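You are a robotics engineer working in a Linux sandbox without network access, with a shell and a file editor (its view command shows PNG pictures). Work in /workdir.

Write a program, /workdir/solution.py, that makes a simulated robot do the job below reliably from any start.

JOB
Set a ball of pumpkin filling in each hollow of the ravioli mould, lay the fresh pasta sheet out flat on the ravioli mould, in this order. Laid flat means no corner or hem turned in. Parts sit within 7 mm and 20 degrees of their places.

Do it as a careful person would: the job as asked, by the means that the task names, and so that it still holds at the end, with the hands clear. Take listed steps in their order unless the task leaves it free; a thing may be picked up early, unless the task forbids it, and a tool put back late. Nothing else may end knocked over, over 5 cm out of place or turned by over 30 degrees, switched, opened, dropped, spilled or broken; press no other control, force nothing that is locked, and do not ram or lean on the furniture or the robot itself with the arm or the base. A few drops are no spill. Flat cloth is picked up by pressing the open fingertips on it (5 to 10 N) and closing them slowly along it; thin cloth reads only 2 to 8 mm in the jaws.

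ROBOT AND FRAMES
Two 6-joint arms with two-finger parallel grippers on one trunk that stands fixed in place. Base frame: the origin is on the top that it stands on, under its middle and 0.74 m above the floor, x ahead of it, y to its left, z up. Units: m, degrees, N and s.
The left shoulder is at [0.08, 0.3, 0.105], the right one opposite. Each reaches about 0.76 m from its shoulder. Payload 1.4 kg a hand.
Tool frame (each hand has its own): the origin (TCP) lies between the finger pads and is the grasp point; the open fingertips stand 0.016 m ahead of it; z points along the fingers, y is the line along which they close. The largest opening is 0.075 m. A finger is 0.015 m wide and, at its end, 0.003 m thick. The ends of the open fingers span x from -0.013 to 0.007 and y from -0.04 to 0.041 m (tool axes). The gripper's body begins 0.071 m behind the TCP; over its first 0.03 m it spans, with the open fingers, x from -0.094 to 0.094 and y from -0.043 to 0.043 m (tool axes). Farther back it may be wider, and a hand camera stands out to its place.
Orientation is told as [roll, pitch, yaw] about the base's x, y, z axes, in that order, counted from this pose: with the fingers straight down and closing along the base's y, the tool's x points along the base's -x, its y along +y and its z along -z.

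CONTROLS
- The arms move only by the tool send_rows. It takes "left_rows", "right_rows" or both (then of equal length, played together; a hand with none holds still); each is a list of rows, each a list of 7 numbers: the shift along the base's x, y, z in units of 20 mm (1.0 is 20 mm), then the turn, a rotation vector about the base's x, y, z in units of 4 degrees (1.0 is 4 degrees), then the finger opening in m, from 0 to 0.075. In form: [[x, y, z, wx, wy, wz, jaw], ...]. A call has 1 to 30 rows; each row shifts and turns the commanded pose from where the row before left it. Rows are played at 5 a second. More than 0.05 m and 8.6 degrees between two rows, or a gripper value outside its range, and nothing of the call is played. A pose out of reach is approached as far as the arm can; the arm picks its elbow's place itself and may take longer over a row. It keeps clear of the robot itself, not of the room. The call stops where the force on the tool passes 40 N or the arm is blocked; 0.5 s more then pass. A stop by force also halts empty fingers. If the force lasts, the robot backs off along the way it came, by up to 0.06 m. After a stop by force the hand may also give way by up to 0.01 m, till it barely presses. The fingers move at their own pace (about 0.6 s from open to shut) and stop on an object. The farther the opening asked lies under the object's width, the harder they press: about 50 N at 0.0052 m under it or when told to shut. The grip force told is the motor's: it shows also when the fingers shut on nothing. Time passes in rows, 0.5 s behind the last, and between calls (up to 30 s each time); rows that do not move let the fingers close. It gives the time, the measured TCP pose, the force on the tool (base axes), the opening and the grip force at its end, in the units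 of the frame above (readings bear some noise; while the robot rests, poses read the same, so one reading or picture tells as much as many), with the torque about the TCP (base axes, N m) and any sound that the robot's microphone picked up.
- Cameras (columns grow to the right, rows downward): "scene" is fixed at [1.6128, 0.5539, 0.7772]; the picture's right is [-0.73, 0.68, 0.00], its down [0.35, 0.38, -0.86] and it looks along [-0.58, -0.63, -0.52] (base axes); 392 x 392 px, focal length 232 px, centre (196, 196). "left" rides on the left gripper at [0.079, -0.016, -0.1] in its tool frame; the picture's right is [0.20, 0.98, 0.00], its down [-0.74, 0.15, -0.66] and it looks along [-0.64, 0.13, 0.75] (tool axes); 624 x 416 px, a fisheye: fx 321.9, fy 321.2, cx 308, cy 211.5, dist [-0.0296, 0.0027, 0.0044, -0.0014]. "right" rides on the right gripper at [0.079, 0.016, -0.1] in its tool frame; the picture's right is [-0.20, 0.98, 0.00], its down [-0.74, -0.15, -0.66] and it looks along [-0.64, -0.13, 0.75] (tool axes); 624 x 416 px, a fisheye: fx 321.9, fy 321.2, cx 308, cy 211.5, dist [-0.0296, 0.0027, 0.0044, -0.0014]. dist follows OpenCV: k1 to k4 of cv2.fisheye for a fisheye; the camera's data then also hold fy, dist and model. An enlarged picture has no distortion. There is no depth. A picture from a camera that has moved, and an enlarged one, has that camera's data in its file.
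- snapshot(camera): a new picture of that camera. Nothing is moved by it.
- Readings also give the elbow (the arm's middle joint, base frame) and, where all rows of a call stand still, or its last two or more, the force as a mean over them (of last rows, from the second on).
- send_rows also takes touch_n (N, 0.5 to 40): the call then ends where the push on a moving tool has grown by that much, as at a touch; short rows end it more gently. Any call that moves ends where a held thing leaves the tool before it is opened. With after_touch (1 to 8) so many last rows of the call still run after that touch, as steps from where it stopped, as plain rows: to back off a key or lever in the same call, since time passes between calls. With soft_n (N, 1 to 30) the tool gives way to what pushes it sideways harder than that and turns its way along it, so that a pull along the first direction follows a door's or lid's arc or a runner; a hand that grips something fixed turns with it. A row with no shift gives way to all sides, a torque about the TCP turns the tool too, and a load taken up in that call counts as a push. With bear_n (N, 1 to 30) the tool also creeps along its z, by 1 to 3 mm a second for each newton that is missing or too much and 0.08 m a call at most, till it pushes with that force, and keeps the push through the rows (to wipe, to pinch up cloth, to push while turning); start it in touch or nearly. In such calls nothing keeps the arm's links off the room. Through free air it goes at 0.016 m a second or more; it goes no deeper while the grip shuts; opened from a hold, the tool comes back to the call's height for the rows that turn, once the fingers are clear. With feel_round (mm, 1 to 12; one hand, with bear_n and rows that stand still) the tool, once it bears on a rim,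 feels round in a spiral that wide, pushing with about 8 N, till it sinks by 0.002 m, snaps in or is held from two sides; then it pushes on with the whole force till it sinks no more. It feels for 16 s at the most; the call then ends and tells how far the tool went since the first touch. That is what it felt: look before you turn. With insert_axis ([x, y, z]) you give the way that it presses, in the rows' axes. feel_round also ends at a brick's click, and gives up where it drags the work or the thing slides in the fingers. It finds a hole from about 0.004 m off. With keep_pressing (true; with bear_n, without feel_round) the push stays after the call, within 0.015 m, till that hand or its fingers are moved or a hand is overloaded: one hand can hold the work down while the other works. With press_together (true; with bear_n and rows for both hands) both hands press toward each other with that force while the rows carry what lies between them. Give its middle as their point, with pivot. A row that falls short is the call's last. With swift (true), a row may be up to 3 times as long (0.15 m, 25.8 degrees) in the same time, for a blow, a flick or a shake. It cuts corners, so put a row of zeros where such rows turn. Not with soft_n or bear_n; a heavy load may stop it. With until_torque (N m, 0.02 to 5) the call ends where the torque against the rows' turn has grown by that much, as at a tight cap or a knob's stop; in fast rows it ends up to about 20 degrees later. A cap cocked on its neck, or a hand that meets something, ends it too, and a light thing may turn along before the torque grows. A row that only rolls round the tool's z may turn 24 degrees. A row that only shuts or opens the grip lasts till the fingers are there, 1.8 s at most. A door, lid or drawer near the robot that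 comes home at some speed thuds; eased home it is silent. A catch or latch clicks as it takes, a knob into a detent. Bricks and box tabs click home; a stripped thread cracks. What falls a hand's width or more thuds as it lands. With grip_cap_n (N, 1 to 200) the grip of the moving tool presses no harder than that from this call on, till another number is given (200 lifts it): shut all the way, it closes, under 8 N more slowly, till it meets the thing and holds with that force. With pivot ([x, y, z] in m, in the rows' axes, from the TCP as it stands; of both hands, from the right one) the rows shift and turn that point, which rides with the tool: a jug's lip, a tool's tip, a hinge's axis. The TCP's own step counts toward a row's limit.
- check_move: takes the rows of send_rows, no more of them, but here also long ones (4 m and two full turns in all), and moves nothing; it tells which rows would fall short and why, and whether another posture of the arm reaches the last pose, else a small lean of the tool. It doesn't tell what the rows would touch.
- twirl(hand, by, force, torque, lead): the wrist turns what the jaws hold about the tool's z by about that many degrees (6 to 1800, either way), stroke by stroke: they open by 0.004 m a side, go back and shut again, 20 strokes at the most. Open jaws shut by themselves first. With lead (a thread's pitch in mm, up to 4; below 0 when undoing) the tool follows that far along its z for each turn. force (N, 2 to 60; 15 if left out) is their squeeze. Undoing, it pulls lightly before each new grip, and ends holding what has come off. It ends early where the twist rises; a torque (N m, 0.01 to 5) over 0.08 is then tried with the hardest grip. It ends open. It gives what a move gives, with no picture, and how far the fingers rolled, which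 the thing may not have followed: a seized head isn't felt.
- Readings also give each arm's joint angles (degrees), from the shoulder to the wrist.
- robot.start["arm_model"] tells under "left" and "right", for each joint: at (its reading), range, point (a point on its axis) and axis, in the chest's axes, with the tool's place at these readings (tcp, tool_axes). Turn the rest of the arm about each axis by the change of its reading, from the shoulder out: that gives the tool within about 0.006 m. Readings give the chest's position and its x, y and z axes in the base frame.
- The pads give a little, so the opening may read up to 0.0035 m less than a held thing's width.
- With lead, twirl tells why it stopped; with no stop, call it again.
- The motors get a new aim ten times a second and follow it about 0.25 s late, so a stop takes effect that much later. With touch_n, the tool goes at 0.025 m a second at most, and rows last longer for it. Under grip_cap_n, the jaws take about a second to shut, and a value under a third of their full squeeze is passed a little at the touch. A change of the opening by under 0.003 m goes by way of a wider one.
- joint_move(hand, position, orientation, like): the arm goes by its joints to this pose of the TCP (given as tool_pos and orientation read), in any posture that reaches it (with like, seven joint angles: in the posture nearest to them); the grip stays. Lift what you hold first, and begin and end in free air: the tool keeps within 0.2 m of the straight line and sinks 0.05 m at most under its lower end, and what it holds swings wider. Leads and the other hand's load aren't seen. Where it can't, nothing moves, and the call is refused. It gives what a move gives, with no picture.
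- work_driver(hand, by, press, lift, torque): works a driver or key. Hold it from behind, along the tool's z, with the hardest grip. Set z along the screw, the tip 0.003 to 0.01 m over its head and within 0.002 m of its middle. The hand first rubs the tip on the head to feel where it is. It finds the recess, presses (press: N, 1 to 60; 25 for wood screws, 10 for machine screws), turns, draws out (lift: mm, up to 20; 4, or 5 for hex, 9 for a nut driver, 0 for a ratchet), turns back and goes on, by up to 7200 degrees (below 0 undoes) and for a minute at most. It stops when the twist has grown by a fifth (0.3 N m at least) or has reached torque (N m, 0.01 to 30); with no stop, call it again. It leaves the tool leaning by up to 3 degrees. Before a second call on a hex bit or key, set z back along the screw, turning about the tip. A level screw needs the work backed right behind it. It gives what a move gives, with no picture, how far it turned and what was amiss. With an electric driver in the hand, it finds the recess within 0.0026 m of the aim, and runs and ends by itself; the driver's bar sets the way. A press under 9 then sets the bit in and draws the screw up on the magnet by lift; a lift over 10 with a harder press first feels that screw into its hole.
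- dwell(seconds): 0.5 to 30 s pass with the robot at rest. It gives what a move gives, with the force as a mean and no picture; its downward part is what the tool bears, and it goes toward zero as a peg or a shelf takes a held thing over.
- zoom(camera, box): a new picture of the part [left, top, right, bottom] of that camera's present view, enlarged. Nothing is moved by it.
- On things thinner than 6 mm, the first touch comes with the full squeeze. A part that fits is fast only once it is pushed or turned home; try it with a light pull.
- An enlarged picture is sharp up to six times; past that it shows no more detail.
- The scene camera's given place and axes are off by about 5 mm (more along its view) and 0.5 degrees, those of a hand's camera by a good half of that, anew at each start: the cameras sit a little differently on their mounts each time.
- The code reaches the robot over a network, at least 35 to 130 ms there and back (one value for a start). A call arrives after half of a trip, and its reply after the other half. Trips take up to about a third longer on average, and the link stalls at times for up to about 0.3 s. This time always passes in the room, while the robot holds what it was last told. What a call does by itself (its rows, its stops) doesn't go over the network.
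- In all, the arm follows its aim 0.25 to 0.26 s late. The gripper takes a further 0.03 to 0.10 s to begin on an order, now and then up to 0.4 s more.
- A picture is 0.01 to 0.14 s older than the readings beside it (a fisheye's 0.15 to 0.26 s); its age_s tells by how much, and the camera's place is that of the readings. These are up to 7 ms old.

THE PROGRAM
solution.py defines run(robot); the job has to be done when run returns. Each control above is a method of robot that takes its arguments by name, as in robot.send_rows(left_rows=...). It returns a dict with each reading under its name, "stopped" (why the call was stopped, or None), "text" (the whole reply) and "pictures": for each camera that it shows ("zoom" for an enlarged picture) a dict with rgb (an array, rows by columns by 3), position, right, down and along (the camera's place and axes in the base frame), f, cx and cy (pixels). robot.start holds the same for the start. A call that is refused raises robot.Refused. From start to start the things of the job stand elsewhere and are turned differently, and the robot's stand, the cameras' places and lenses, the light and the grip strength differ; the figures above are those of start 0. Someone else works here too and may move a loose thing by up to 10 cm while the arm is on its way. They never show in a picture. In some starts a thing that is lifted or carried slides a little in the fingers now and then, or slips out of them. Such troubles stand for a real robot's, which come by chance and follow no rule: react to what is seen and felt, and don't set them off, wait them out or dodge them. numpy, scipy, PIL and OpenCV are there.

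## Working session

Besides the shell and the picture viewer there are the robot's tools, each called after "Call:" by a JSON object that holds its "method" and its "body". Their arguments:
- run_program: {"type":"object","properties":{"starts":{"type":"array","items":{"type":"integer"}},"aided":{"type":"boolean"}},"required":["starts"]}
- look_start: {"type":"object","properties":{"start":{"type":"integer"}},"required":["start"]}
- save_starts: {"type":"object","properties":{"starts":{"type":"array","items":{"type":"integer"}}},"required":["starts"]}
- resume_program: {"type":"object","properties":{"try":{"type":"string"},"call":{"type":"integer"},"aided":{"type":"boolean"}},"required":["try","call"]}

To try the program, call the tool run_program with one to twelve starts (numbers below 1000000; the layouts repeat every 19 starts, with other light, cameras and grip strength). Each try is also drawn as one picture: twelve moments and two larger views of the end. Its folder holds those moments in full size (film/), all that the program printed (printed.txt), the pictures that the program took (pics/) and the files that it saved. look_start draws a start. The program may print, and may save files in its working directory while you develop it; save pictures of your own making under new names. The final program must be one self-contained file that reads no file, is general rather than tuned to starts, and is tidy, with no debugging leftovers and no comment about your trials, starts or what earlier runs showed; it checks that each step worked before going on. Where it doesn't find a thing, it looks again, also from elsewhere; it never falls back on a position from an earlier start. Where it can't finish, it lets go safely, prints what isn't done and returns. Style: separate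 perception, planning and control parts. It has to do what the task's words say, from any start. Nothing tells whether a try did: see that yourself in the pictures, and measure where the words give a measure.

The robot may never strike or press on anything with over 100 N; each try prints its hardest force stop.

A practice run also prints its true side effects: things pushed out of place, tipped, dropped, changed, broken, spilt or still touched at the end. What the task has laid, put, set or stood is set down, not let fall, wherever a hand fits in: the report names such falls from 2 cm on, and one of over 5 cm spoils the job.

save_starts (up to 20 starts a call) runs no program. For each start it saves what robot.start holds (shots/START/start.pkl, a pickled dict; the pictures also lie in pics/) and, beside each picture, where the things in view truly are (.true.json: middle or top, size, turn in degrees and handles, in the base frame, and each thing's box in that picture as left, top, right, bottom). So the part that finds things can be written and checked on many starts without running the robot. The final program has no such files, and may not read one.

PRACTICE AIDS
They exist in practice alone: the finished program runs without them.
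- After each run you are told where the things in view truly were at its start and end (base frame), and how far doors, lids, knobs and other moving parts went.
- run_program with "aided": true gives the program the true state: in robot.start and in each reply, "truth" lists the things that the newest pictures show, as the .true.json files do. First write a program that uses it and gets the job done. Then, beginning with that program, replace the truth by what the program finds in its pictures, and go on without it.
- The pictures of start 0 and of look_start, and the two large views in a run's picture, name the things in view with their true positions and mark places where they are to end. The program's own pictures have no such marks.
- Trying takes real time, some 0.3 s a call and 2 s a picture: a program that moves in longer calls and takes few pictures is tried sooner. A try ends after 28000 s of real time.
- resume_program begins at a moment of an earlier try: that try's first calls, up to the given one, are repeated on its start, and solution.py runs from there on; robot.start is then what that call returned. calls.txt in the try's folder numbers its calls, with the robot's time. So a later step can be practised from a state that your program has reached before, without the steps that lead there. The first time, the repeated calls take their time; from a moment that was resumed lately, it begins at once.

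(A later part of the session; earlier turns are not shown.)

Call:
{"method": "run_program", "body": {"starts": [0,9], "aided": true}}

```text
start 0: the program ran to its end; ended at 0 s after 3 calls; force stops 0; side effects: none; picture: runs/003_start0/film.png
truly, at the start (base frame, m): ravioli mould middle [0.407, 0.087, 0.013], turned 40.0 degrees; fresh pasta sheet middle [0.596, 0.286, 0.023], its own corners [[0.577, 0.172, 0.026], [0.704, 0.307, 0.001], [0.618, 0.396, 0.03], [0.488, 0.267, 0.026]], 99% lying open; ravioli mould top [0.407, 0.087, 0.026], turned 40.0 degrees; pasta board middle [0.566, 0.305, 0.014], turned 81.0 degrees; white platter middle [0.169, -0.124, 0.006], turned 46.0 degrees
truly, at the end (base frame, m): ravioli mould middle [0.407, 0.087, 0.013], turned 40.0 degrees; pumpkin filling ball middle [0.148, -0.201, 0.018], turned 51.0 degrees; pumpkin filling ball middle [0.194, -0.147, 0.018], turned 4.0 degrees; pumpkin filling ball middle [0.243, -0.103, 0.018], turned -117.0 degrees; pumpkin filling ball middle [0.098, -0.145, 0.018], turned -50.0 degrees; pumpkin filling ball middle [0.14, -0.098, 0.018], turned -171.0 degrees; pumpkin filling ball middle [0.189, -0.053, 0.018], turned 43.0 degrees; fresh pasta sheet middle [0.596, 0.286, 0.023], its own corners [[0.577, 0.172, 0.026], [0.704, 0.307, 0.001], [0.618, 0.396, 0.03], [0.488, 0.267, 0.026]], 99% lying open; ravioli mould top [0.407, 0.087, 0.026], turned 40.0 degrees; pasta board middle [0.566, 0.305, 0.014], turned 81.0 degrees; white platter middle [0.169, -0.124, 0.006], turned 46.0 degrees
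[{"name": "ravioli mould", "centre": [0.407, 0.087, 0.013], "size": [0.2, 0.14, 0.026], "yaw": 40.0, "tilt": 0, "foot_top_z": [0.0, 0.026]}, {"name": "fresh pasta sheet", "centre": [0.596, 0.286, 0.023], "corners": [[0.577, 0.172, 0.026], [0.704, 0.307, 0.001], [0.618, 0.396, 0.03], [0.488, 0.267, 0.026]], "top_z": 0.03, "own_corners": [[0.577, 0.172, 0.026], [0.704, 0.307, 0.001], [0.618, 0.396, 0.03], [0.488, 0.267, 0.026]], "lies_open": 0.99}, {"name": "ravioli mould", "top": [0.407, 0.087, 0.026], "size": [0.192, 0.132], "yaw": 40.0}, {"name": "pasta board", "centre": [0.566, 0.305, 0.014], "size": [0.23, 0.15, 0.028], "yaw": 81.0, "tilt": 0, "foot_top_z": [0.0, 0.028]}, {"name": "white platter", "centre": [0.169, -0.124, 0.006], "size": [0.24, 0.17, 0.012], "yaw": 46.0, "tilt": 0, "foot_top_z": [0.0, 0.012]}]
{'position': array([1.6128, 0.5539, 0.7772]), 'right': array([-0.7306,  0.6828,  0.    ]), 'down': array([ 0.3527,  0.3775, -0.8562]), 'along': array([-0.5846, -0.6256, -0.5166]), 'f': 1714.2, 'cx': -491.8, 'cy': 133.1, 'age_s': 0.019, 'rgb': (392, 392, 3)}
7.40 times; it has an f, cx and cy of its own
{'position': array([1.6128, 0.5539, 0.7772]), 'right': array([-0.7306,  0.6828,  0.    ]), 'down': array([ 0.3527,  0.3775, -0.8562]), 'along': array([-0.5846, -0.6256, -0.5166]), 'f': 1489.4, 'cx': -527.0, 'cy': -38.6, 'age_s': 0.045, 'rgb': (392, 392, 3)}
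6.43 times; it has an f, cx and cy of its own
{'position': array([1.6128, 0.5539, 0.7772]), 'right': array([-0.7306,  0.6828,  0.    ]), 'down': array([ 0.3527,  0.3775, -0.8562]), 'along': array([-0.5846, -0.6256, -0.5166]), 'f': 2064.8, 'cx': -534.5, 'cy': 329.6, 'age_s': 0.025, 'rgb': (392, 392, 3)}
8.91 times; it has an f, cx and cy of its own
dict_keys(['stopped', 'text', '8.91 times; it has an f, cx and cy of its own', 'truth', 'pictures'])

start 9: the program ran to its end; ended at 0 s after 3 calls; force stops 0; side effects: none; picture: runs/003_start9/film.png
truly, at the start (base frame, m): ravioli mould middle [0.213, 0.207, 0.013], turned -80.0 degrees; pumpkin filling ball middle [0.09, 0.589, 0.018], turned -87.0 degrees; pumpkin filling ball middle [0.092, 0.518, 0.018], turned -134.0 degrees; pumpkin filling ball middle [0.085, 0.453, 0.018], turned 105.0 degrees; pumpkin filling ball middle [0.165, 0.581, 0.018], turned 172.0 degrees; pumpkin filling ball middle [0.165, 0.518, 0.018], turned 51.0 degrees; pumpkin filling ball middle [0.159, 0.452, 0.018], turned -95.0 degrees; fresh pasta sheet middle [0.131, -0.075, 0.023], its own corners [[0.07, 0.02, 0.001], [0.072, -0.17, 0.003], [0.193, -0.166, 0.029], [0.193, 0.018, 0.029]], 99% lying open; ravioli mould top [0.213, 0.207, 0.026], turned -80.0 degrees; pasta board middle [0.162, -0.072, 0.014], turned -94.0 degrees; white platter middle [0.126, 0.518, 0.006], turned -92.0 degrees
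truly, at the end (base frame, m): ravioli mould middle [0.213, 0.207, 0.013], turned -80.0 degrees; pumpkin filling ball middle [0.09, 0.589, 0.018], turned -87.0 degrees; pumpkin filling ball middle [0.092, 0.518, 0.018], turned -134.0 degrees; pumpkin filling ball middle [0.085, 0.453, 0.018], turned 105.0 degrees; pumpkin filling ball middle [0.165, 0.581, 0.018], turned 172.0 degrees; pumpkin filling ball middle [0.165, 0.518, 0.018], turned 51.0 degrees; pumpkin filling ball middle [0.159, 0.452, 0.018], turned -95.0 degrees; fresh pasta sheet middle [0.131, -0.075, 0.023], its own corners [[0.07, 0.02, 0.001], [0.072, -0.17, 0.003], [0.193, -0.166, 0.029], [0.193, 0.018, 0.029]], 99% lying open; ravioli mould top [0.213, 0.207, 0.026], turned -80.0 degrees; pasta board middle [0.162, -0.072, 0.014], turned -94.0 degrees; white platter middle [0.126, 0.518, 0.006], turned -92.0 degrees
7.0, "tilt": 0, "foot_top_z": [0.005, 0.03]}, {"name": "pumpkin filling ball", "centre": [0.092, 0.518, 0.018], "size": [0.03, 0.029, 0.025], "yaw": -134.0, "tilt": 0, "foot_top_z": [0.005, 0.03]}, {"name": "pumpkin filling ball", "centre": [0.085, 0.453, 0.018], "size": [0.03, 0.029, 0.025], "yaw": 105.0, "tilt": 0, "foot_top_z": [0.005, 0.03]}, {"name": "pumpkin filling ball", "centre": [0.165, 0.581, 0.018], "size": [0.03, 0.029, 0.025], "yaw": 172.0, "tilt": 0, "foot_top_z": [0.005, 0.03]}, {"name": "pumpkin filling ball", "centre": [0.165, 0.518, 0.018], "size": [0.03, 0.029, 0.025], "yaw": 51.0, "tilt": 0, "foot_top_z": [0.005, 0.03]}, {"name": "pumpkin filling ball", "centre": [0.159, 0.452, 0.018], "size": [0.03, 0.029, 0.025], "yaw": -95.0, "tilt": 0, "foot_top_z": [0.005, 0.03]}, {"name": "fresh pasta sheet", "centre": [0.131, -0.075, 0.023], "corners": [[0.07, 0.02, 0.001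], [0.072, -0.17, 0.003], [0.193, -0.166, 0.029], [0.193, 0.018, 0.029]], "top_z": 0.031, "own_corners": [[0.07, 0.02, 0.001], [0.072, -0.17, 0.003], [0.193, -0.166, 0.029], [0.193, 0.018, 0.029]], "lies_open": 0.99}, {"name": "ravioli mould", "top": [0.213, 0.207, 0.026], "size": [0.192, 0.132], "yaw": -80.0}, {"name": "pasta board", "centre": [0.162, -0.072, 0.014], "size": [0.23, 0.15, 0.028], "yaw": -94.0, "tilt": 0, "foot_top_z": [0.0, 0.028]}, {"name": "white platter", "centre": [0.126, 0.518, 0.006], "size": [0.24, 0.17, 0.012], "yaw": -92.0, "tilt": 0, "foot_top_z": [0.0, 0.012]}]
{'position': array([0.5313, 0.9076, 0.711 ]), 'right': array([-0.7028,  0.7114,  0.    ]), 'down': array([ 0.4431,  0.4377, -0.7824]), 'along': array([-0.5566, -0.5498, -0.6228]), 'f': 1194.0, 'cx': 526.9, 'cy': 79.1, 'age_s': 0.099, 'rgb': (392, 392, 3)}
3.60 times; it has an f, cx and cy of its own
{'position': array([0.5313, 0.9076, 0.711 ]), 'right': array([-0.7028,  0.7114,  0.    ]), 'down': array([ 0.4431,  0.4377, -0.7824]), 'along': array([-0.5566, -0.5498, -0.6228]), 'f': 1446.1, 'cx': 705.6, 'cy': 280.9, 'age_s': 0.082, 'rgb': (392, 392, 3)}
4.36 times; it has an f, cx and cy of its own
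{'position': array([0.5313, 0.9076, 0.711 ]), 'right': array([-0.7028,  0.7114,  0.    ]), 'down': array([ 0.4431,  0.4377, -0.7824]), 'along': array([-0.5566, -0.5498, -0.6228]), 'f': 1041.2, 'cx': 188.2, 'cy': -40.8, 'age_s': 0.066, 'rgb': (392, 392, 3)}
3.14 times; it has an f, cx and cy of its own
dict_keys(['stopped', 'text', '3.14 times; it has an f, cx and cy of its own', 'truth', 'pictures'])
```

View /workdir/runs/002_start1/pics/000_scene.png

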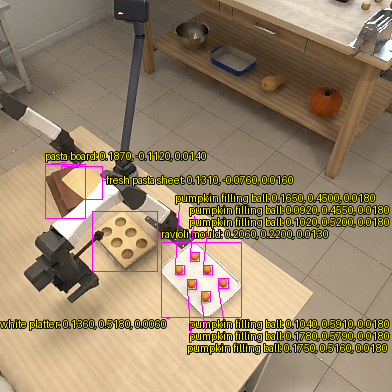

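```bash
cd /workdir && ls runs/003_start0 runs/003_start0/pics runs/003_start0/film; cat runs/003_start0/calls.txt; python3 -c "
from PIL import Image
import glob
fs=sorted(glob.glob('runs/003_start0/pics/*zoom*.png'))+sorted(glob.glob('runs/003_start9/pics/*zoom*.png'))
print(fs)
W=Image.new('RGB',(520*3,520*2))
for i,f in enumerate(fs): W.paste(Image.open(f).resize((520,520),Image.LANCZOS),((i%3)*520,(i//3)*520))
W.save('pics/z.png')
"
```

```text
runs/003_start0:
calls.txt
film
film.png
pics
printed.txt
solution.py

runs/003_start0/film:
00_0s.png
01_0s.png
02_0s.png
03_0s.png
04_0s.png
05_0s.png
06_0s.png
07_0s.png
08_0s.png
09_0s.png
10_0s.png
11_0s.png

runs/003_start0/pics:
000_left.json
000_left.png
000_right.json
000_right.png
000_scene.json
000_scene.png
001_zoom.json
001_zoom.png
002_zoom.json
002_zoom.png
003_zoom.json
003_zoom.png
1 0.1 s zoom
2 0.1 s zoom
3 0.2 s zoom
['runs/003_start0/pics/001_zoom.png', 'runs/003_start0/pics/002_zoom.png', 'runs/003_start0/pics/003_zoom.png', 'runs/003_start9/pics/001_zoom.png', 'runs/003_start9/pics/002_zoom.png', 'runs/003_start9/pics/003_zoom.png']
```

View /workdir/pics/z.png

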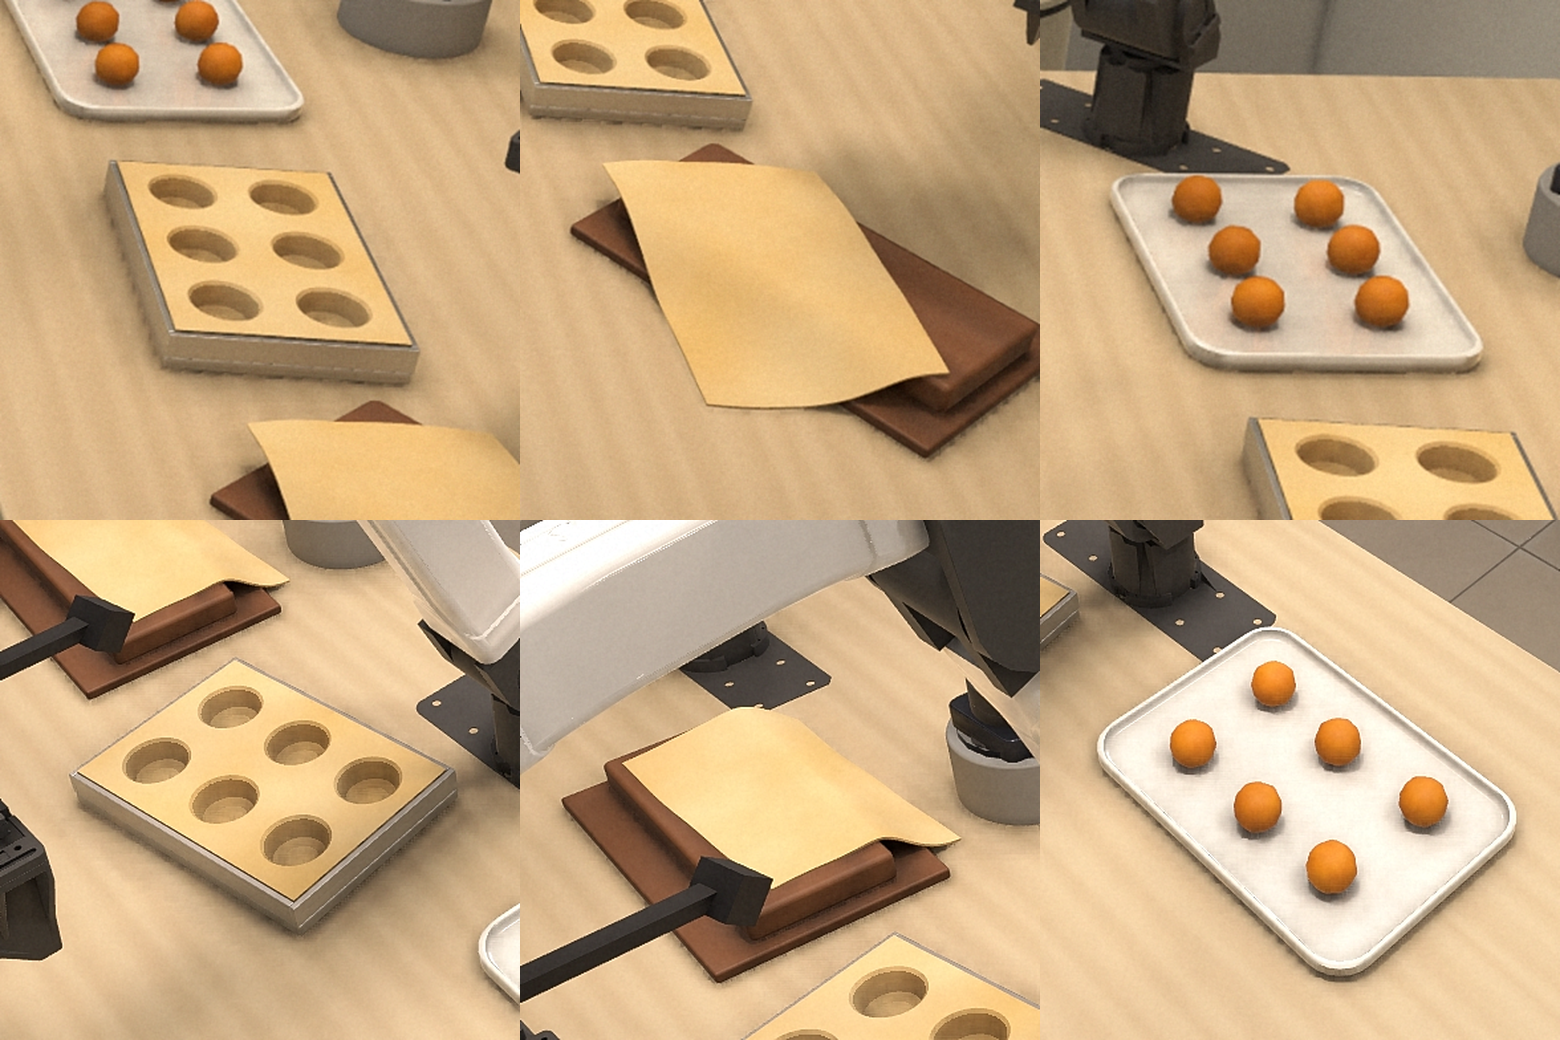

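View /workdir/runs/003_start9/film.png

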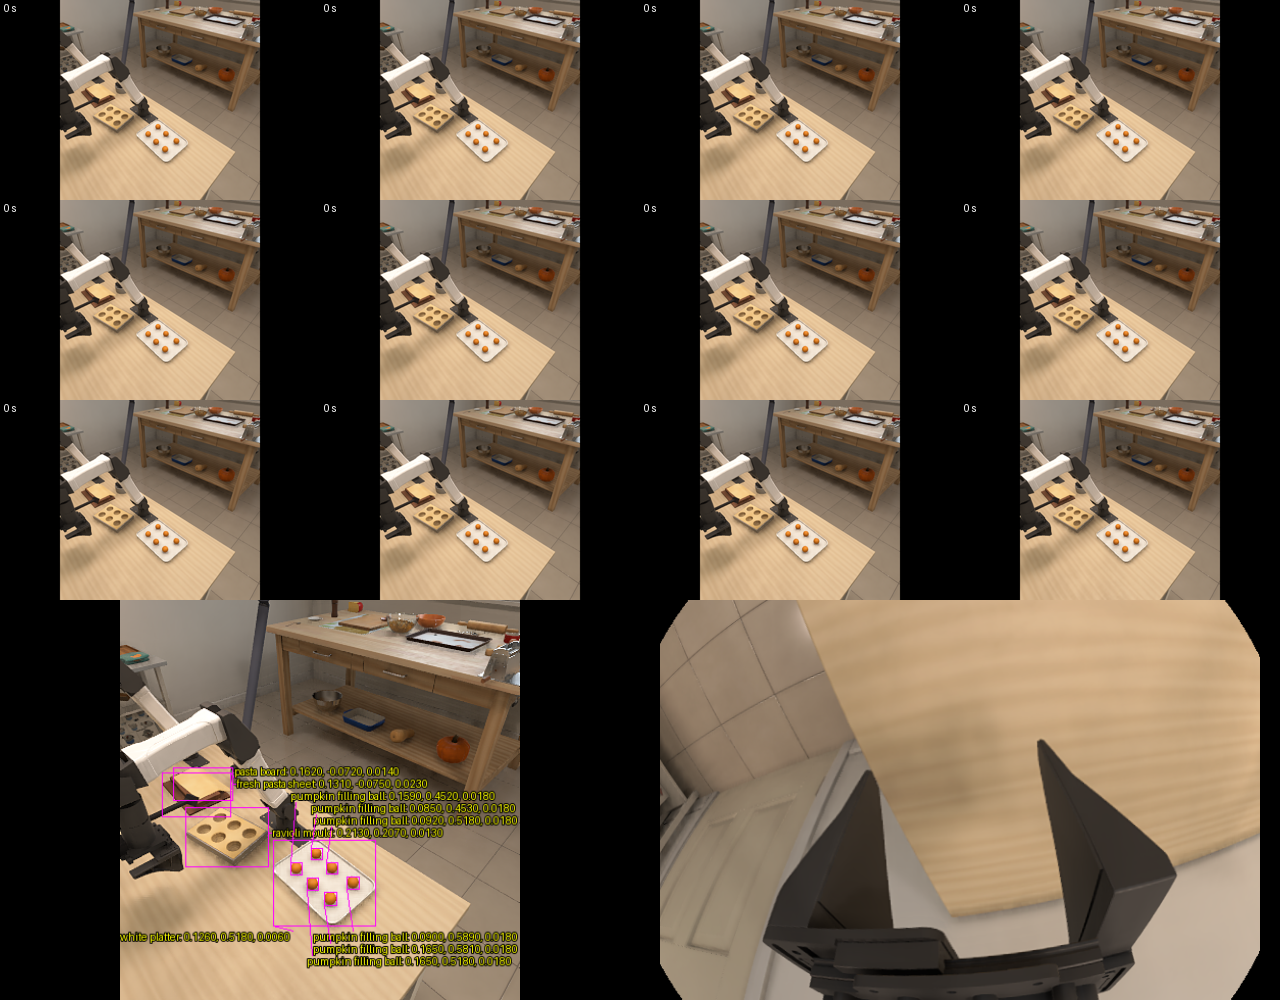

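```bash
cd /workdir && mkdir -p dev && cat > dev/kin.py <<'EOF'
import numpy as np, pickle
from scipy.spatial.transform import Rotation as Rot
from scipy.optimize import least_squares
R0=np.diag([-1.,1.,-1.])
def rpy2R(rpy): return Rot.from_euler('xyz',rpy,degrees=True).as_matrix()@R0
class Arm:
    def __init__(s,m,chest):
        idx=[i for i in range(7) if np.linalg.norm(m['axis'][i])>0.5]
        s.idx=idx
        s.at=np.array(m['at'])[idx]; s.rng=np.array(m['range'])[idx]
        s.pt=np.array(m['point'])[idx]+chest; s.ax=np.array(m['axis'])[idx]; s.ax/=np.linalg.norm(s.ax,axis=1)[:,None]
        s.tcp=np.array(m['tcp'])+chest; s.R=np.array(m['tool_axes']).T
    def fk(s,q):
        R=np.eye(3);t=np.zeros(3);pts=[]
        for i in range(6):
            pts.append(R@s.pt[i]+t)
            r=Rot.from_rotvec(s.ax[i]*np.radians(q[i]-s.at[i])).as_matrix()
            t=t+R@(s.pt[i]-r@s.pt[i]);R=R@r
        return R@s.tcp+t,R@s.R,pts
    def ik(s,p,R,q0=None):
        if q0 is None:
            q0=s.at.copy()
            a=np.degrees(np.arctan2(p[1]-s.pt[0][1],p[0]-s.pt[0][0]))
            q0[0]=np.clip(a*s.ax[0][2],-140,140)
        def f(q):
            a,b,_=s.fk(q)
            return np.r_[(a-p)*1000,np.degrees(Rot.from_matrix(b@R.T).as_rotvec())*2]
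        r=least_squares(f,q0,bounds=(s.rng[:,0],s.rng[:,1]))
        return r.x,np.linalg.norm(r.fun)
if __name__=='__main__':
    d=pickle.load(open('/workdir/shots/0/start.pkl','rb'))
    A=Arm(d['arm_model']['left'],np.array(d['chest position']))
    np.set_printoptions(precision=1,suppress=True,linewidth=200)
    for z in [0.02,0.06,0.1,0.15,0.2,0.25,0.3]:
        print('z',z)
        for pitch in [-60,-30,0,20,40]:
            ok=[r for r in np.arange(0.04,0.8,0.02) if A.ik(np.array([0.06+r,0.3,z]),rpy2R([0,pitch,0]))[1]<0.5]
            print('  pitch',pitch,(round(min(ok),2),round(max(ok),2)) if ok else None)
    for r in [0.1,0.15,0.2,0.3,0.4,0.5,0.55]:
        print(r,A.ik(np.array([0.06+r,0.3,0.03]),rpy2R([0,0,0])))
EOF
time python3 dev/kin.py
cat > solution.py <<'EOF'
import numpy as np, json, time
from scipy.spatial.transform import Rotation as Rot
R0=np.diag([-1.,1.,-1.])
def rpy2R(rpy): return Rot.from_euler('xyz',rpy,degrees=True).as_matrix()@R0
def run(robot):
    s=robot.start
    cp=np.array(s['left_tool_pos']);cR=rpy2R(s['left_orientation'])
    def go(p,rpy,jaw=0.075,hold=0):
        nonlocal cp,cR
        p=np.array(p);R=rpy2R(rpy)
        d=p-cp;w=np.degrees(Rot.from_matrix(R@cR.T).as_rotvec())
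        n=int(max(1,np.ceil(np.linalg.norm(d)/0.03),np.ceil(np.linalg.norm(w)/7)))
        rows=[list(d/n/0.02)+list(w/n/4)+[jaw]]*n+[[0]*6+[jaw]]*hold
        t=time.time()
        r=robot.send_rows(left_rows=rows)
        cp,cR=p,R
        print('cmd',p,rpy,'->',r['left_tool_pos'],r['left_orientation'],r['left_contact_force'],r['time_s'],r['stopped'],list(r['pictures']),round(time.time()-t,1))
        return r
    m=[t for t in s['truth'] if t['name']=='ravioli mould'][0]
    c=np.array(m['centre'])
    r=go([c[0],c[1],0.2],[0,0,-30])
    print(r['text'])
    print({k:v for k,v in r.items() if k not in('text','pictures','truth')})
    go([c[0],c[1],0.2],[0,0,-30],hold=2)
    go([c[0],c[1],0.12],[0,0,-30])
    go([c[0],c[1],0.07],[0,0,-30])
    go([c[0],c[1],0.07],[0,0,-30],jaw=0.03,hold=3)
    go([c[0],c[1],0.07],[0,0,-30],jaw=0.0,hold=3)
    go([c[0],c[1],0.2],[0,30,-30])
    go([0.2,-0.1,0.2],[0,20,-70])
    go([0.2,-0.1,0.1],[0,0,-70])
    go([0.55,0.28,0.18],[0,0,0])
    go([0.59,0.28,0.1],[0,0,0])
    t=time.time();r=robot.zoom(camera='left',box=[200,50,450,250]);print(r['text'],time.time()-t,r['pictures']['zoom']['rgb'].shape,{k:v for k,v in r['pictures']['zoom'].items() if k!='rgb'})
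    t=time.time();r=robot.snapshot(camera='left');print(r['text'],time.time()-t)
    print(robot.check_move(left_rows=[[10,0,0,0,0,0,0.075]])['text'])
EOF
```

```text
z 0.02
  pitch -60 (np.float64(0.26), np.float64(0.7))
  pitch -30 (np.float64(0.06), np.float64(0.58))
  pitch 0 (np.float64(0.04), np.float64(0.46))
  pitch 20 (np.float64(0.04), np.float64(0.34))
  pitch 40 (np.float64(0.04), np.float64(0.22))
z 0.06
  pitch -60 (np.float64(0.18), np.float64(0.7))
  pitch -30 (np.float64(0.04), np.float64(0.58))
  pitch 0 (np.float64(0.04), np.float64(0.44))
  pitch 20 (np.float64(0.04), np.float64(0.3))
  pitch 40 (np.float64(0.04), np.float64(0.18))
z 0.1
  pitch -60 (np.float64(0.16), np.float64(0.7))
  pitch -30 (np.float64(0.04), np.float64(0.56))
  pitch 0 (np.float64(0.04), np.float64(0.4))
  pitch 20 (np.float64(0.04), np.float64(0.24))
  pitch 40 None
z 0.15
  pitch -60 (np.float64(0.12), np.float64(0.68))
  pitch -30 (np.float64(0.06), np.float64(0.54))
  pitch 0 (np.float64(0.1), np.float64(0.34))
  pitch 20 None
  pitch 40 None
z 0.2
  pitch -60 (np.float64(0.04), np.float64(0.64))
  pitch -30 (np.float64(0.08), np.float64(0.5))
  pitch 0 None
  pitch 20 None
  pitch 40 None
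z 0.25
  pitch -60 (np.float64(0.04), np.float64(0.62))
  pitch -30 (np.float64(0.14), np.float64(0.44))
  pitch 0 None
  pitch 20 None
  pitch 40 None
z 0.3
  pitch -60 (np.float64(0.06), np.float64(0.58))
  pitch -30 (np.float64(0.24), np.float64(0.34))
  pitch 0 None
  pitch 20 None
  pitch 40 None
0.1 (array([ -0.1, -26.6, 146.6,  60. ,  90. ,  -0.1]), np.float64(9.310425265572361e-14))
0.15 (array([ -0. , -13.4, 138.4,  55. ,  90. ,  -0. ]), np.float64(6.942681707505174e-12))
0.2 (array([ -0. ,  -1.8, 128.5,  53.3,  90. ,  -0. ]), np.float64(6.160870692086401e-14))
0.3 (array([ -0. ,  19.1, 104.2,  56.8,  90. ,  -0. ]), np.float64(3.063532399138731e-13))
0.4 (array([-0. , 41.2, 70.1, 68.7, 90. , -0. ]), np.float64(1.2773166867290525e-11))
0.5 (array([-0. , 70.9, 14.2, 88. , 90. , -0. ]), np.float64(15.275462253617182))
0.55 (array([-0. , 71.6, 13.8, 78.3, 90. , -0. ]), np.float64(36.19253783489422))
real	0m29.336s
user	0m29.107s
sys	0m0.139s
```

Call:
{"method": "run_program", "body": {"starts": [0], "aided": true}}

```text
start 0: the program ran to its end; ended at 19 s after 14 calls; force stops 1, the hardest at 46 N; side effects: rv board is still touched; picture: runs/004_start0/film.png
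truly, at the start (base frame, m): ravioli mould middle [0.407, 0.087, 0.013], turned 40.0 degrees; fresh pasta sheet middle [0.596, 0.286, 0.023], its own corners [[0.577, 0.172, 0.026], [0.704, 0.307, 0.001], [0.618, 0.396, 0.03], [0.488, 0.267, 0.026]], 99% lying open; ravioli mould top [0.407, 0.087, 0.026], turned 40.0 degrees; pasta board middle [0.566, 0.305, 0.014], turned 81.0 degrees; white platter middle [0.169, -0.124, 0.006], turned 46.0 degrees
truly, at the end (base frame, m): ravioli mould middle [0.407, 0.087, 0.013], turned 40.0 degrees; fresh pasta sheet middle [0.596, 0.286, 0.023], its own corners [[0.577, 0.172, 0.026], [0.704, 0.307, 0.001], [0.618, 0.396, 0.03], [0.488, 0.267, 0.026]], 99% lying open; ravioli mould top [0.407, 0.087, 0.026], turned 40.0 degrees; pasta board middle [0.566, 0.305, 0.014], turned 81.0 degrees; white platter middle [0.169, -0.124, 0.006], turned 46.0 degrees
92, 0.2752, 0.339], 'left hand out of reach, approached as far as the arm can': 'row 3 (row 3: joint 4 at its end (1 is at the shoulder); short by 0.019 m and 3.0 degrees)', 'right_tool_pos': [0.3999, -0.297, 0.1309], 'right_orientation': [0.3, -0.4, -0.2], 'right_contact_force': [0.2, 0.9, 0.6], 'right_ft_torque': [0.03, -0.01, -0.04], 'right_gripper_width': 0.075, 'right_grasp_force': 0.1, 'right_joint angles': [0.3, 24.9, 0.0, 72.7, 81.9, 89.7, 0.5], 'right_elbow': [0.1909, -0.2992, 0.3449], "left joints allow a turn about the tool's z of": [120.0, -120.0], 'chest position': [-0.0, -0.0001, 0.1049], 'chest axes': [[1.0, 0.0, 0.0], [0.0, 1.0, 0.0], [0.0, 0.0, 1.0]]}
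cmd [0.407 0.087 0.2  ] [0, 0, -30] -> [0.402, 0.2357, 0.151] [-0.3, -0.9, -8.7] [-3.5, 1.1, -1.1] 2.4 None [] 0.7
cmd [0.407 0.087 0.12 ] [0, 0, -30] -> [0.4001, 0.2358, 0.0713] [-0.3, -0.5, -8.7] [1.0, -1.0, -0.1] 3.5 None [] 0.8
cmd [0.407 0.087 0.07 ] [0, 0, -30] -> [0.399, 0.2359, 0.0221] [-0.3, -0.6, -8.7] [-1.0, -0.5, 1.2] 4.5 None [] 0.7
cmd [0.407 0.087 0.07 ] [0, 0, -30] -> [0.3988, 0.2363, 0.0215] [-0.3, -0.5, -8.7] [-1.2, -0.5, 0.2] 6.1 None [] 1.0
cmd [0.407 0.087 0.07 ] [0, 0, -30] -> [0.3989, 0.2358, 0.0208] [-0.3, -0.4, -8.7] [-1.7, -0.1, -1.0] 7.8 None [] 1.5
cmd [0.407 0.087 0.2  ] [0, 30, -30] -> [0.3988, 0.2355, 0.0797] [4.8, 11.9, -8.2] [-2.9, 0.5, 0.5] 9.0 None [] 0.9
cmd [ 0.2 -0.1  0.2] [0, 20, -70] -> [0.1906, 0.0511, 0.0801] [1.5, 3.4, -48.9] [-0.2, -0.2, -0.6] 11.6 None [] 1.8
cmd [ 0.2 -0.1  0.1] [0, 0, -70] -> [0.1912, 0.0499, 0.0186] [-3.4, -10.7, -48.0] [-1.8, 1.9, 3.5] 13.0 stopped in row 4 (left hand): the force on the tool passed its limit at 46 N (the readings are from after the stop); the commanded pose is now the measured one [] 1.4
cmd [0.55 0.28 0.18] [0, 0, 0] -> [0.5337, 0.4184, 0.0936] [-3.7, -12.2, 19.6] [-4.8, -1.4, -1.1] 17.2 None [] 2.6
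cmd [0.59 0.28 0.1 ] [0, 0, 0] -> [0.5516, 0.4166, 0.0422] [-4.0, -10.5, 19.7] [-3.2, 3.0, 17.5] 18.4 None [] 1.3
2.11 times; it has an f, cx and cy of its own 1.425093412399292 (624, 624, 3) {'position': array([0.4643, 0.3755, 0.1271]), 'right': array([-0.5063,  0.8562, -0.1032]), 'down': array([0.5061, 0.392 , 0.7683]), 'along': array([ 0.6982,  0.3367, -0.6318]), 'f': 679.0, 'cx': 263.7, 'cy': 472.9, 'age_s': 0.225}
taken 1.1944983005523682
left hand would fall short: row 1 (row 1: the arm can't take that pose from this posture; short by 0.199 m and 0.0 degrees; no clear posture reaches the last pose from here)
```

```bash
cd /workdir; ls runs; cat runs/004*/printed.txt; ls runs/004*/pics
```

```text
002_start1
003_start0
003_start9
004_start0
cmd [0.407 0.087 0.2  ] [0, 0, -30] -> [0.4019, 0.2357, 0.151] [-0.3, -0.8, -8.7] [-2.8, 0.8, -1.7] 1.2 None [] 0.9
time_s: 1.2
left_tool_pos: [0.4019, 0.2357, 0.151]
left_orientation: [-0.3, -0.8, -8.7]
left_contact_force: [-2.8, 0.8, -1.7]
left_ft_torque: [-0.05, -0.02, -0.01]
left_gripper_width: 0.075
left_grasp_force: 0.0
left_joint angles: [10.3, 27.4, 0.0, 64.3, 87.4, 89.7, 1.7]
left_elbow: [0.1992, 0.2752, 0.339]
left hand out of reach, approached as far as the arm can: row 3 (row 3: joint 4 at its end (1 is at the shoulder); short by 0.019 m and 3.0 degrees)
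right_tool_pos: [0.3999, -0.297, 0.1309]
right_orientation: [0.3, -0.4, -0.2]
right_contact_force: [0.2, 0.9, 0.6]
right_ft_torque: [0.03, -0.01, -0.04]
right_gripper_width: 0.075
right_grasp_force: 0.1
right_joint angles: [0.3, 24.9, 0.0, 72.7, 81.9, 89.7, 0.5]
right_elbow: [0.1909, -0.2992, 0.3449]
left joints allow a turn about the tool's z of: [120.0, -120.0]
chest position: [-0.0, -0.0001, 0.1049]
chest axes: [[1.0, 0.0, 0.0], [0.0, 1.0, 0.0], [0.0, 0.0, 1.0]]
{'stopped': None, 'time_s': 1.2, 'left_tool_pos': [0.4019, 0.2357, 0.151], 'left_orientation': [-0.3, -0.8, -8.7], 'left_contact_force': [-2.8, 0.8, -1.7], 'left_ft_torque': [-0.05, -0.02, -0.01], 'left_gripper_width': 0.075, 'left_grasp_force': 0.0, 'left_joint angles': [10.3, 27.4, 0.0, 64.3, 87.4, 89.7, 1.7], 'left_elbow': [0.1992, 0.2752, 0.339], 'left hand out of reach, approached as far as the arm can': 'row 3 (row 3: joint 4 at its end (1 is at the shoulder); short by 0.019 m and 3.0 degrees)', 'right_tool_pos': [0.3999, -0.297, 0.1309], 'right_orientation': [0.3, -0.4, -0.2], 'right_contact_force': [0.2, 0.9, 0.6], 'right_ft_torque': [0.03, -0.01, -0.04], 'right_gripper_width': 0.075, 'right_grasp_force': 0.1, 'right_joint angles': [0.3, 24.9, 0.0, 72.7, 81.9, 89.7, 0.5], 'right_elbow': [0.1909, -0.2992, 0.3449], "left joints allow a turn about the tool's z of": [120.0, -120.0], 'chest position': [-0.0, -0.0001, 0.1049], 'chest axes': [[1.0, 0.0, 0.0], [0.0, 1.0, 0.0], [0.0, 0.0, 1.0]]}
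cmd [0.407 0.087 0.2  ] [0, 0, -30] -> [0.402, 0.2357, 0.151] [-0.3, -0.9, -8.7] [-3.5, 1.1, -1.1] 2.4 None [] 0.7
cmd [0.407 0.087 0.12 ] [0, 0, -30] -> [0.4001, 0.2358, 0.0713] [-0.3, -0.5, -8.7] [1.0, -1.0, -0.1] 3.5 None [] 0.8
cmd [0.407 0.087 0.07 ] [0, 0, -30] -> [0.399, 0.2359, 0.0221] [-0.3, -0.6, -8.7] [-1.0, -0.5, 1.2] 4.5 None [] 0.7
cmd [0.407 0.087 0.07 ] [0, 0, -30] -> [0.3988, 0.2363, 0.0215] [-0.3, -0.5, -8.7] [-1.2, -0.5, 0.2] 6.1 None [] 1.0
cmd [0.407 0.087 0.07 ] [0, 0, -30] -> [0.3989, 0.2358, 0.0208] [-0.3, -0.4, -8.7] [-1.7, -0.1, -1.0] 7.8 None [] 1.5
cmd [0.407 0.087 0.2  ] [0, 30, -30] -> [0.3988, 0.2355, 0.0797] [4.8, 11.9, -8.2] [-2.9, 0.5, 0.5] 9.0 None [] 0.9
cmd [ 0.2 -0.1  0.2] [0, 20, -70] -> [0.1906, 0.0511, 0.0801] [1.5, 3.4, -48.9] [-0.2, -0.2, -0.6] 11.6 None [] 1.8
cmd [ 0.2 -0.1  0.1] [0, 0, -70] -> [0.1912, 0.0499, 0.0186] [-3.4, -10.7, -48.0] [-1.8, 1.9, 3.5] 13.0 stopped in row 4 (left hand): the force on the tool passed its limit at 46 N (the readings are from after the stop); the commanded pose is now the measured one [] 1.4
cmd [0.55 0.28 0.18] [0, 0, 0] -> [0.5337, 0.4184, 0.0936] [-3.7, -12.2, 19.6] [-4.8, -1.4, -1.1] 17.2 None [] 2.6
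cmd [0.59 0.28 0.1 ] [0, 0, 0] -> [0.5516, 0.4166, 0.0422] [-4.0, -10.5, 19.7] [-3.2, 3.0, 17.5] 18.4 None [] 1.3
2.11 times; it has an f, cx and cy of its own 1.425093412399292 (624, 624, 3) {'position': array([0.4643, 0.3755, 0.1271]), 'right': array([-0.5063,  0.8562, -0.1032]), 'down': array([0.5061, 0.392 , 0.7683]), 'along': array([ 0.6982,  0.3367, -0.6318]), 'f': 679.0, 'cx': 263.7, 'cy': 472.9, 'age_s': 0.225}
taken 1.1944983005523682
left hand would fall short: row 1 (row 1: the arm can't take that pose from this posture; short by 0.199 m and 0.0 degrees; no clear posture reaches the last pose from here)
000_left.json
000_left.png
000_right.json
000_right.png
000_scene.json
000_scene.png
015_zoom.json
015_zoom.png
016_left.json
016_left.png
```

```bash
cd /workdir && cat > dev/lib0.py <<'EOF'
import json, time, pickle
import numpy as np, cv2
from scipy.spatial.transform import Rotation as Rot
np.set_printoptions(precision=4,suppress=True,linewidth=200)
DOWN=np.diag([-1.,1.,-1.])
def rpy2R(rpy): return Rot.from_euler('xyz',rpy,degrees=True).as_matrix()@DOWN
def R2rpy(R): return Rot.from_matrix(R@DOWN).as_euler('xyz',degrees=True)
def rotv(v): return cv2.Rodrigues(np.asarray(v,float))[0]
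def logR(R): return Rot.from_matrix(R).as_rotvec()
def Rz(a): return rotv([0,0,np.radians(a)])
class Kin:
    def __init__(s,m,chest):
        s.idx=idx=[i for i in range(7) if np.linalg.norm(m['axis'][i])>0.5]
        s.at=np.radians(np.array(m['at'])[idx]); s.rng=np.radians(np.array(m['range'])[idx])
        s.pt=np.array(m['point'])[idx]+chest; s.ax=np.array(m['axis'])[idx]; s.ax/=np.linalg.norm(s.ax,axis=1)[:,None]
        s.tcp=np.array(m['tcp'])+chest; s.R=Rot.from_matrix(np.array(m['tool_axes']).T).as_matrix()
        s.base=s.pt[0][:2]
    def fk(s,q):
        R=np.eye(3);t=np.zeros(3);pts=[];axs=[]
        for i in range(6):
            pts.append(R@s.pt[i]+t);axs.append(R@s.ax[i])
            r=rotv(s.ax[i]*(q[i]-s.at[i]))
            t=t+R@(s.pt[i]-r@s.pt[i]);R=R@r
        return R@s.tcp+t,R@s.R,np.array(pts),np.array(axs)
    def ik(s,p,R,q0=None,margin=3):
        lo,hi=s.rng[:,0]+np.radians(margin),s.rng[:,1]-np.radians(margin)
        if q0 is None:
            w=p-0.15*R[:,2]
            a=np.arctan2(w[1]-s.base[1],w[0]-s.base[0])
            q0=np.radians([0,15,100,50,90,0.]);q0[0]=a*np.sign(s.ax[0][2])
            R1=s.fk(q0)[1]
            y=R1.T@R[:,1]
            q0[5]=np.arctan2(-y[0],y[1])*np.sign(s.ax[5]@s.R[:,2])
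        q=np.clip(q0,lo,hi)
        for _ in range(40):
            a,b,pts,axs=s.fk(q)
            e=np.r_[p-a,0.15*logR(R@b.T)]
            if np.linalg.norm(e)<2e-4: return q
            J=np.vstack([np.cross(axs,a-pts).T,0.15*axs.T])
            dq=np.linalg.solve(J.T@J+1e-5*np.eye(6),J.T@e)
            q=np.clip(q+dq*min(1,0.4/np.abs(dq).max()),lo,hi)
        return None
class Hand:
    def __init__(s,robot,side):
        s.robot,s.side=robot,side
        st=robot.start
        am=st.get('arm_model') or ARM_MODEL
        s.kin=Kin(am[side],np.array(st['chest position']))
        s.read(st); s.jaw=float(min(0.075,s.width)); s.cp,s.cR=s.p.copy(),s.R.copy()
    def read(s,r):
        s.last=r;k=s.side
        s.p=np.array(r[k+'_tool_pos']);s.R=rpy2R(r[k+'_orientation']);s.q=np.radians(np.array(r[k+'_joint angles'])[s.kin.idx])
        s.f=np.array(r[k+'_contact_force']);s.width=r[k+'_gripper_width'];s.gf=r[k+'_grasp_force']
    def play(s,poses,jaws=None,**kw):
        rows=[];p,R=s.cp,s.cR
        for i,(a,b) in enumerate(poses):
            if jaws is not None: s.jaw=float(jaws[i])
            rows.append([float(x) for x in np.r_[(a-p)/0.02,np.degrees(logR(b@R.T))/4]]+[s.jaw]);p,R=a,b
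        for i in range(0,len(rows),30):
            r=s.robot.send_rows(**{s.side+'_rows':rows[i:i+30]},**kw)
            s.read(r)
            extra=[l for l in r['text'].split('\n') if not l.startswith(('left_','right_','time_s','chest','left joints','right joints'))]
            if extra: print('   !',extra)
            if r['stopped'] or any('out of reach' in k for k in r):
                s.cp,s.cR=s.p.copy(),s.R.copy();return False
        s.cp,s.cR=p,R
        if 'bear_n' in kw: s.cp=s.p.copy()
        return True
    def line(s,p,R=None,step=0.03,turn=7,jaw=None,hold=0,**kw):
        p=np.array(p,float);R=s.cR if R is None else R
        d=p-s.cp;w=logR(R@s.cR.T)
        n=int(max(1,np.ceil(np.linalg.norm(d)/step),np.ceil(np.degrees(np.linalg.norm(w))/turn)))
        if jaw is not None: s.jaw=jaw
        return s.play([(s.cp+d*i/n,rotv(w*i/n)@s.cR) for i in range(1,n+1)]+[(p,R)]*hold,**kw)
    def swing(s,p,R,hold=0):
        p=np.array(p,float)
        q=s.kin.ik(p,R)
        if q is None: print('UNREACHABLE',p,R2rpy(R));return False
        q0=s.q
        for n in range(1,200):
            P=[s.kin.fk(q0+(q-q0)*i/n)[:2] for i in range(1,n+1)]
            A=[(s.cp,s.cR)]+P
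            if all(np.linalg.norm(a[0]-b[0])<0.04 and np.degrees(np.linalg.norm(logR(a[1]@b[1].T)))<8 for a,b in zip(A,A[1:])):break
        return s.play(P+[P[-1]]*hold)
    def tilted(s,p,yaw,lean):
        a=np.arctan2(p[1]-s.kin.base[1],p[0]-s.kin.base[0])
        return rotv(np.radians(lean)*np.array([np.sin(a),-np.cos(a),0]))@Rz(yaw)@DOWN
    def best(s,p,yaw,lean0=0):
        for lean in range(lean0,70,2):
            R=s.tilted(p,yaw,lean)
            if s.kin.ik(np.array(p,float),R) is not None: return R
        raise RuntimeError('unreachable %s %s'%(p,yaw))
    def az(s,p): return np.degrees(np.arctan2(p[1]-s.kin.base[1],p[0]-s.kin.base[0]))
    def show(s,tag=''):
        print(tag,'t',s.last['time_s'],'p',s.p,'err',np.round((s.p-s.cp)*1000,1),'rpy',np.round(R2rpy(s.R),1),'f',s.f,'w',s.width,s.gf)
LOG=[]
def snap(robot,h,tag,cam=None,box=None):
    cam=cam or h.side
    r=robot.zoom(camera=cam,box=box) if box is not None else robot.snapshot(camera=cam)
    pic=r['pictures']['zoom' if box is not None else cam]
    LOG.append(dict(tag=tag,cam=cam,pic=pic,p=h.p,R=h.R,q=h.q,w=h.width,truth=r.get('truth')))
    return pic,r.get('truth')
def scene_zoom(robot,h,tag,X,half=0.17):
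    sc=SCENE[0]
    d=np.array(X)-sc['position'];z=d@sc['along']
    u,v=sc['cx']+sc['f']*(d@sc['right'])/z, sc['cy']+sc['f']*(d@sc['down'])/z
    r=max(half*sc['f']/z,20)
    u=np.clip(u,r,392-r);v=np.clip(v,r,392-r)
    pic,t=snap(robot,h,tag,'scene',[int(u-r),int(v-r),int(u+r),int(v+r)])
    for x in t or []:
        if 'sheet' in x['name']: print('   sheet',tag,x['centre'],x['own_corners'],x['lies_open'])
    return pic,t
SCENE=[]
def dump(): pickle.dump(LOG,open('log.pkl','wb'))
def thing(truth,name): return [t for t in truth if t['name']==name]
EOF
cat > dev/e1.py <<'EOF'
def run(robot):
    s=robot.start;SCENE.append(s['pictures']['scene'])
    h=Hand(robot,'left')
    T=s['truth']
    m=np.array(thing(T,'ravioli mould')[0]['centre']);pl=np.array(thing(T,'white platter')[0]['centre']);sh=np.array(thing(T,'fresh pasta sheet')[0]['centre'])
    try:
        for name,c in (('mould',m),('platter',pl),('sheet',sh)):
            a=h.az(c);u=np.array([np.cos(np.radians(a)),np.sin(np.radians(a)),0])
            r=np.linalg.norm(c[:2]-h.kin.base)
            for back,z in ((min(0.08,r-0.12),0.14),(0.0,0.14),(0.0,0.08)):
                p=c-back*u;p[2]=z
                h.swing(p,h.best(p,a),hold=2);h.show(name)
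                snap(robot,h,name)
            if name=='mould':
                for j in (0.03,0.0,0.075):
                    h.line(h.cp,jaw=j,hold=4);snap(robot,h,'jaw')
                snap(robot,h,'zoom',box=[156,0,468,312])
            p[2]=0.14;h.swing(p,h.best(p,a))
    finally: dump()
EOF
cat dev/lib0.py dev/e1.py > solution.py
cat > dev/mont.py <<'EOF'
import sys,pickle,numpy as np,cv2
def mont(ims,cols,out,w=None,labels=None):
    if w: ims=[cv2.resize(i,(w,int(w*i.shape[0]/i.shape[1])),interpolation=cv2.INTER_AREA if w<i.shape[1] else cv2.INTER_CUBIC) for i in ims]
    H=max(i.shape[0] for i in ims);W=max(i.shape[1] for i in ims)
    rows=(len(ims)+cols-1)//cols
    M=np.zeros((H*rows,W*cols,3),np.uint8)
    for k,i in enumerate(ims):
        if i.ndim==2: i=np.dstack([i]*3)
        i=np.ascontiguousarray(i)
        if labels: cv2.putText(i,str(labels[k]),(3,14),0,0.5,(0,255,255),1)
        M[(k//cols)*H:(k//cols)*H+i.shape[0],(k%cols)*W:(k%cols)*W+i.shape[1]]=i
    cv2.imwrite(out,M[:,:,::-1])
if __name__=='__main__':
    L=pickle.load(open(sys.argv[1]+'/log.pkl','rb'))
    cols=int(sys.argv[2]);w=int(sys.argv[3])
    idx=list(range(len(L)))
    if len(sys.argv)>4: idx=eval(sys.argv[4])
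    mont([L[i]['pic']['rgb'].copy() for i in idx],cols,'/workdir/pics/m.png',w,[f"{i} {L[i]['tag']}" for i in idx])
EOF
```

```text
(no output)
```

Call:
{"method": "run_program", "body": {"starts": [0], "aided": true}}

```text
start 0: the program ran to its end; ended at 28 s after 28 calls; force stops 0; side effects: none; picture: runs/005_start0/film.png
truly, at the start (base frame, m): ravioli mould middle [0.407, 0.087, 0.013], turned 40.0 degrees; fresh pasta sheet middle [0.596, 0.286, 0.023], its own corners [[0.577, 0.172, 0.026], [0.704, 0.307, 0.001], [0.618, 0.396, 0.03], [0.488, 0.267, 0.026]], 99% lying open; ravioli mould top [0.407, 0.087, 0.026], turned 40.0 degrees; pasta board middle [0.566, 0.305, 0.014], turned 81.0 degrees; white platter middle [0.169, -0.124, 0.006], turned 46.0 degrees
truly, at the end (base frame, m): ravioli mould middle [0.407, 0.087, 0.013], turned 40.0 degrees; fresh pasta sheet middle [0.596, 0.286, 0.023], its own corners [[0.577, 0.172, 0.026], [0.704, 0.307, 0.001], [0.618, 0.396, 0.03], [0.488, 0.267, 0.026]], 99% lying open; ravioli mould top [0.407, 0.087, 0.026], turned 40.0 degrees; pasta board middle [0.566, 0.305, 0.014], turned 81.0 degrees; white platter middle [0.169, -0.124, 0.006], turned 46.0 degrees
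mould t 2.0 p [0.3384 0.1279 0.1404] err [-0.4 -0.9  0.4] rpy [ -0.2  -0.2 -31.3] f [ 0.8 -0.2 -0.2] w 0.075 0.0
mould t 3.7 p [0.407  0.0868 0.1415] err [ 0.  -0.2  1.5] rpy [ -0.1  -8.2 -31.1] f [-2.7  1.5 -1.4] w 0.075 0.1
mould t 5.1 p [0.406  0.0875 0.0825] err [-0.9  0.4  2.6] rpy [ -0.1  -0.1 -31.5] f [0.  0.3 0.9] w 0.075 0.0
platter t 15.0 p [ 0.1485 -0.0464  0.1395] err [-0.6  0.1 -0.5] rpy [ -0.1  -1.7 -75.5] f [-0.5  0.8  0. ] w 0.0748 0.0
platter t 16.8 p [ 0.168  -0.1222  0.1417] err [-1.   1.8  1.7] rpy [ -0.1 -11.9 -75.4] f [-1.6  4.1 -1.2] w 0.0748 0.0
platter t 18.2 p [ 0.1674 -0.1239  0.0817] err [-1.6  0.1  1.7] rpy [ -0.2  -4.1 -75.5] f [ 0.4 -0.5  1.1] w 0.0748 0.1
sheet t 23.5 p [0.5173 0.29   0.1395] err [ 1.4  1.9 -0.4] rpy [  0.1 -14.1  -1.5] f [1.7 0.4 0.8] w 0.0748 0.0
sheet t 25.3 p [0.5949 0.2866 0.1416] err [-1.1  0.6  1.6] rpy [ -0.1 -29.8  -1.6] f [-2.5  0.   0.3] w 0.0748 0.0
sheet t 26.9 p [0.5957 0.2862 0.0821] err [-0.2  0.2  2.2] rpy [ -0.1 -22.4  -1.6] f [-4.4  1.3 -0.2] w 0.0748 0.1
```

```bash
cd /workdir; ls runs/005*; python3 dev/mont.py runs/005_start0 3 520 "[0,1,2,3,4,6,7,8,9,10,11,12]"
```

```text
calls.txt
film
film.png
log.pkl
pics
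printed.txt
solution.py
```

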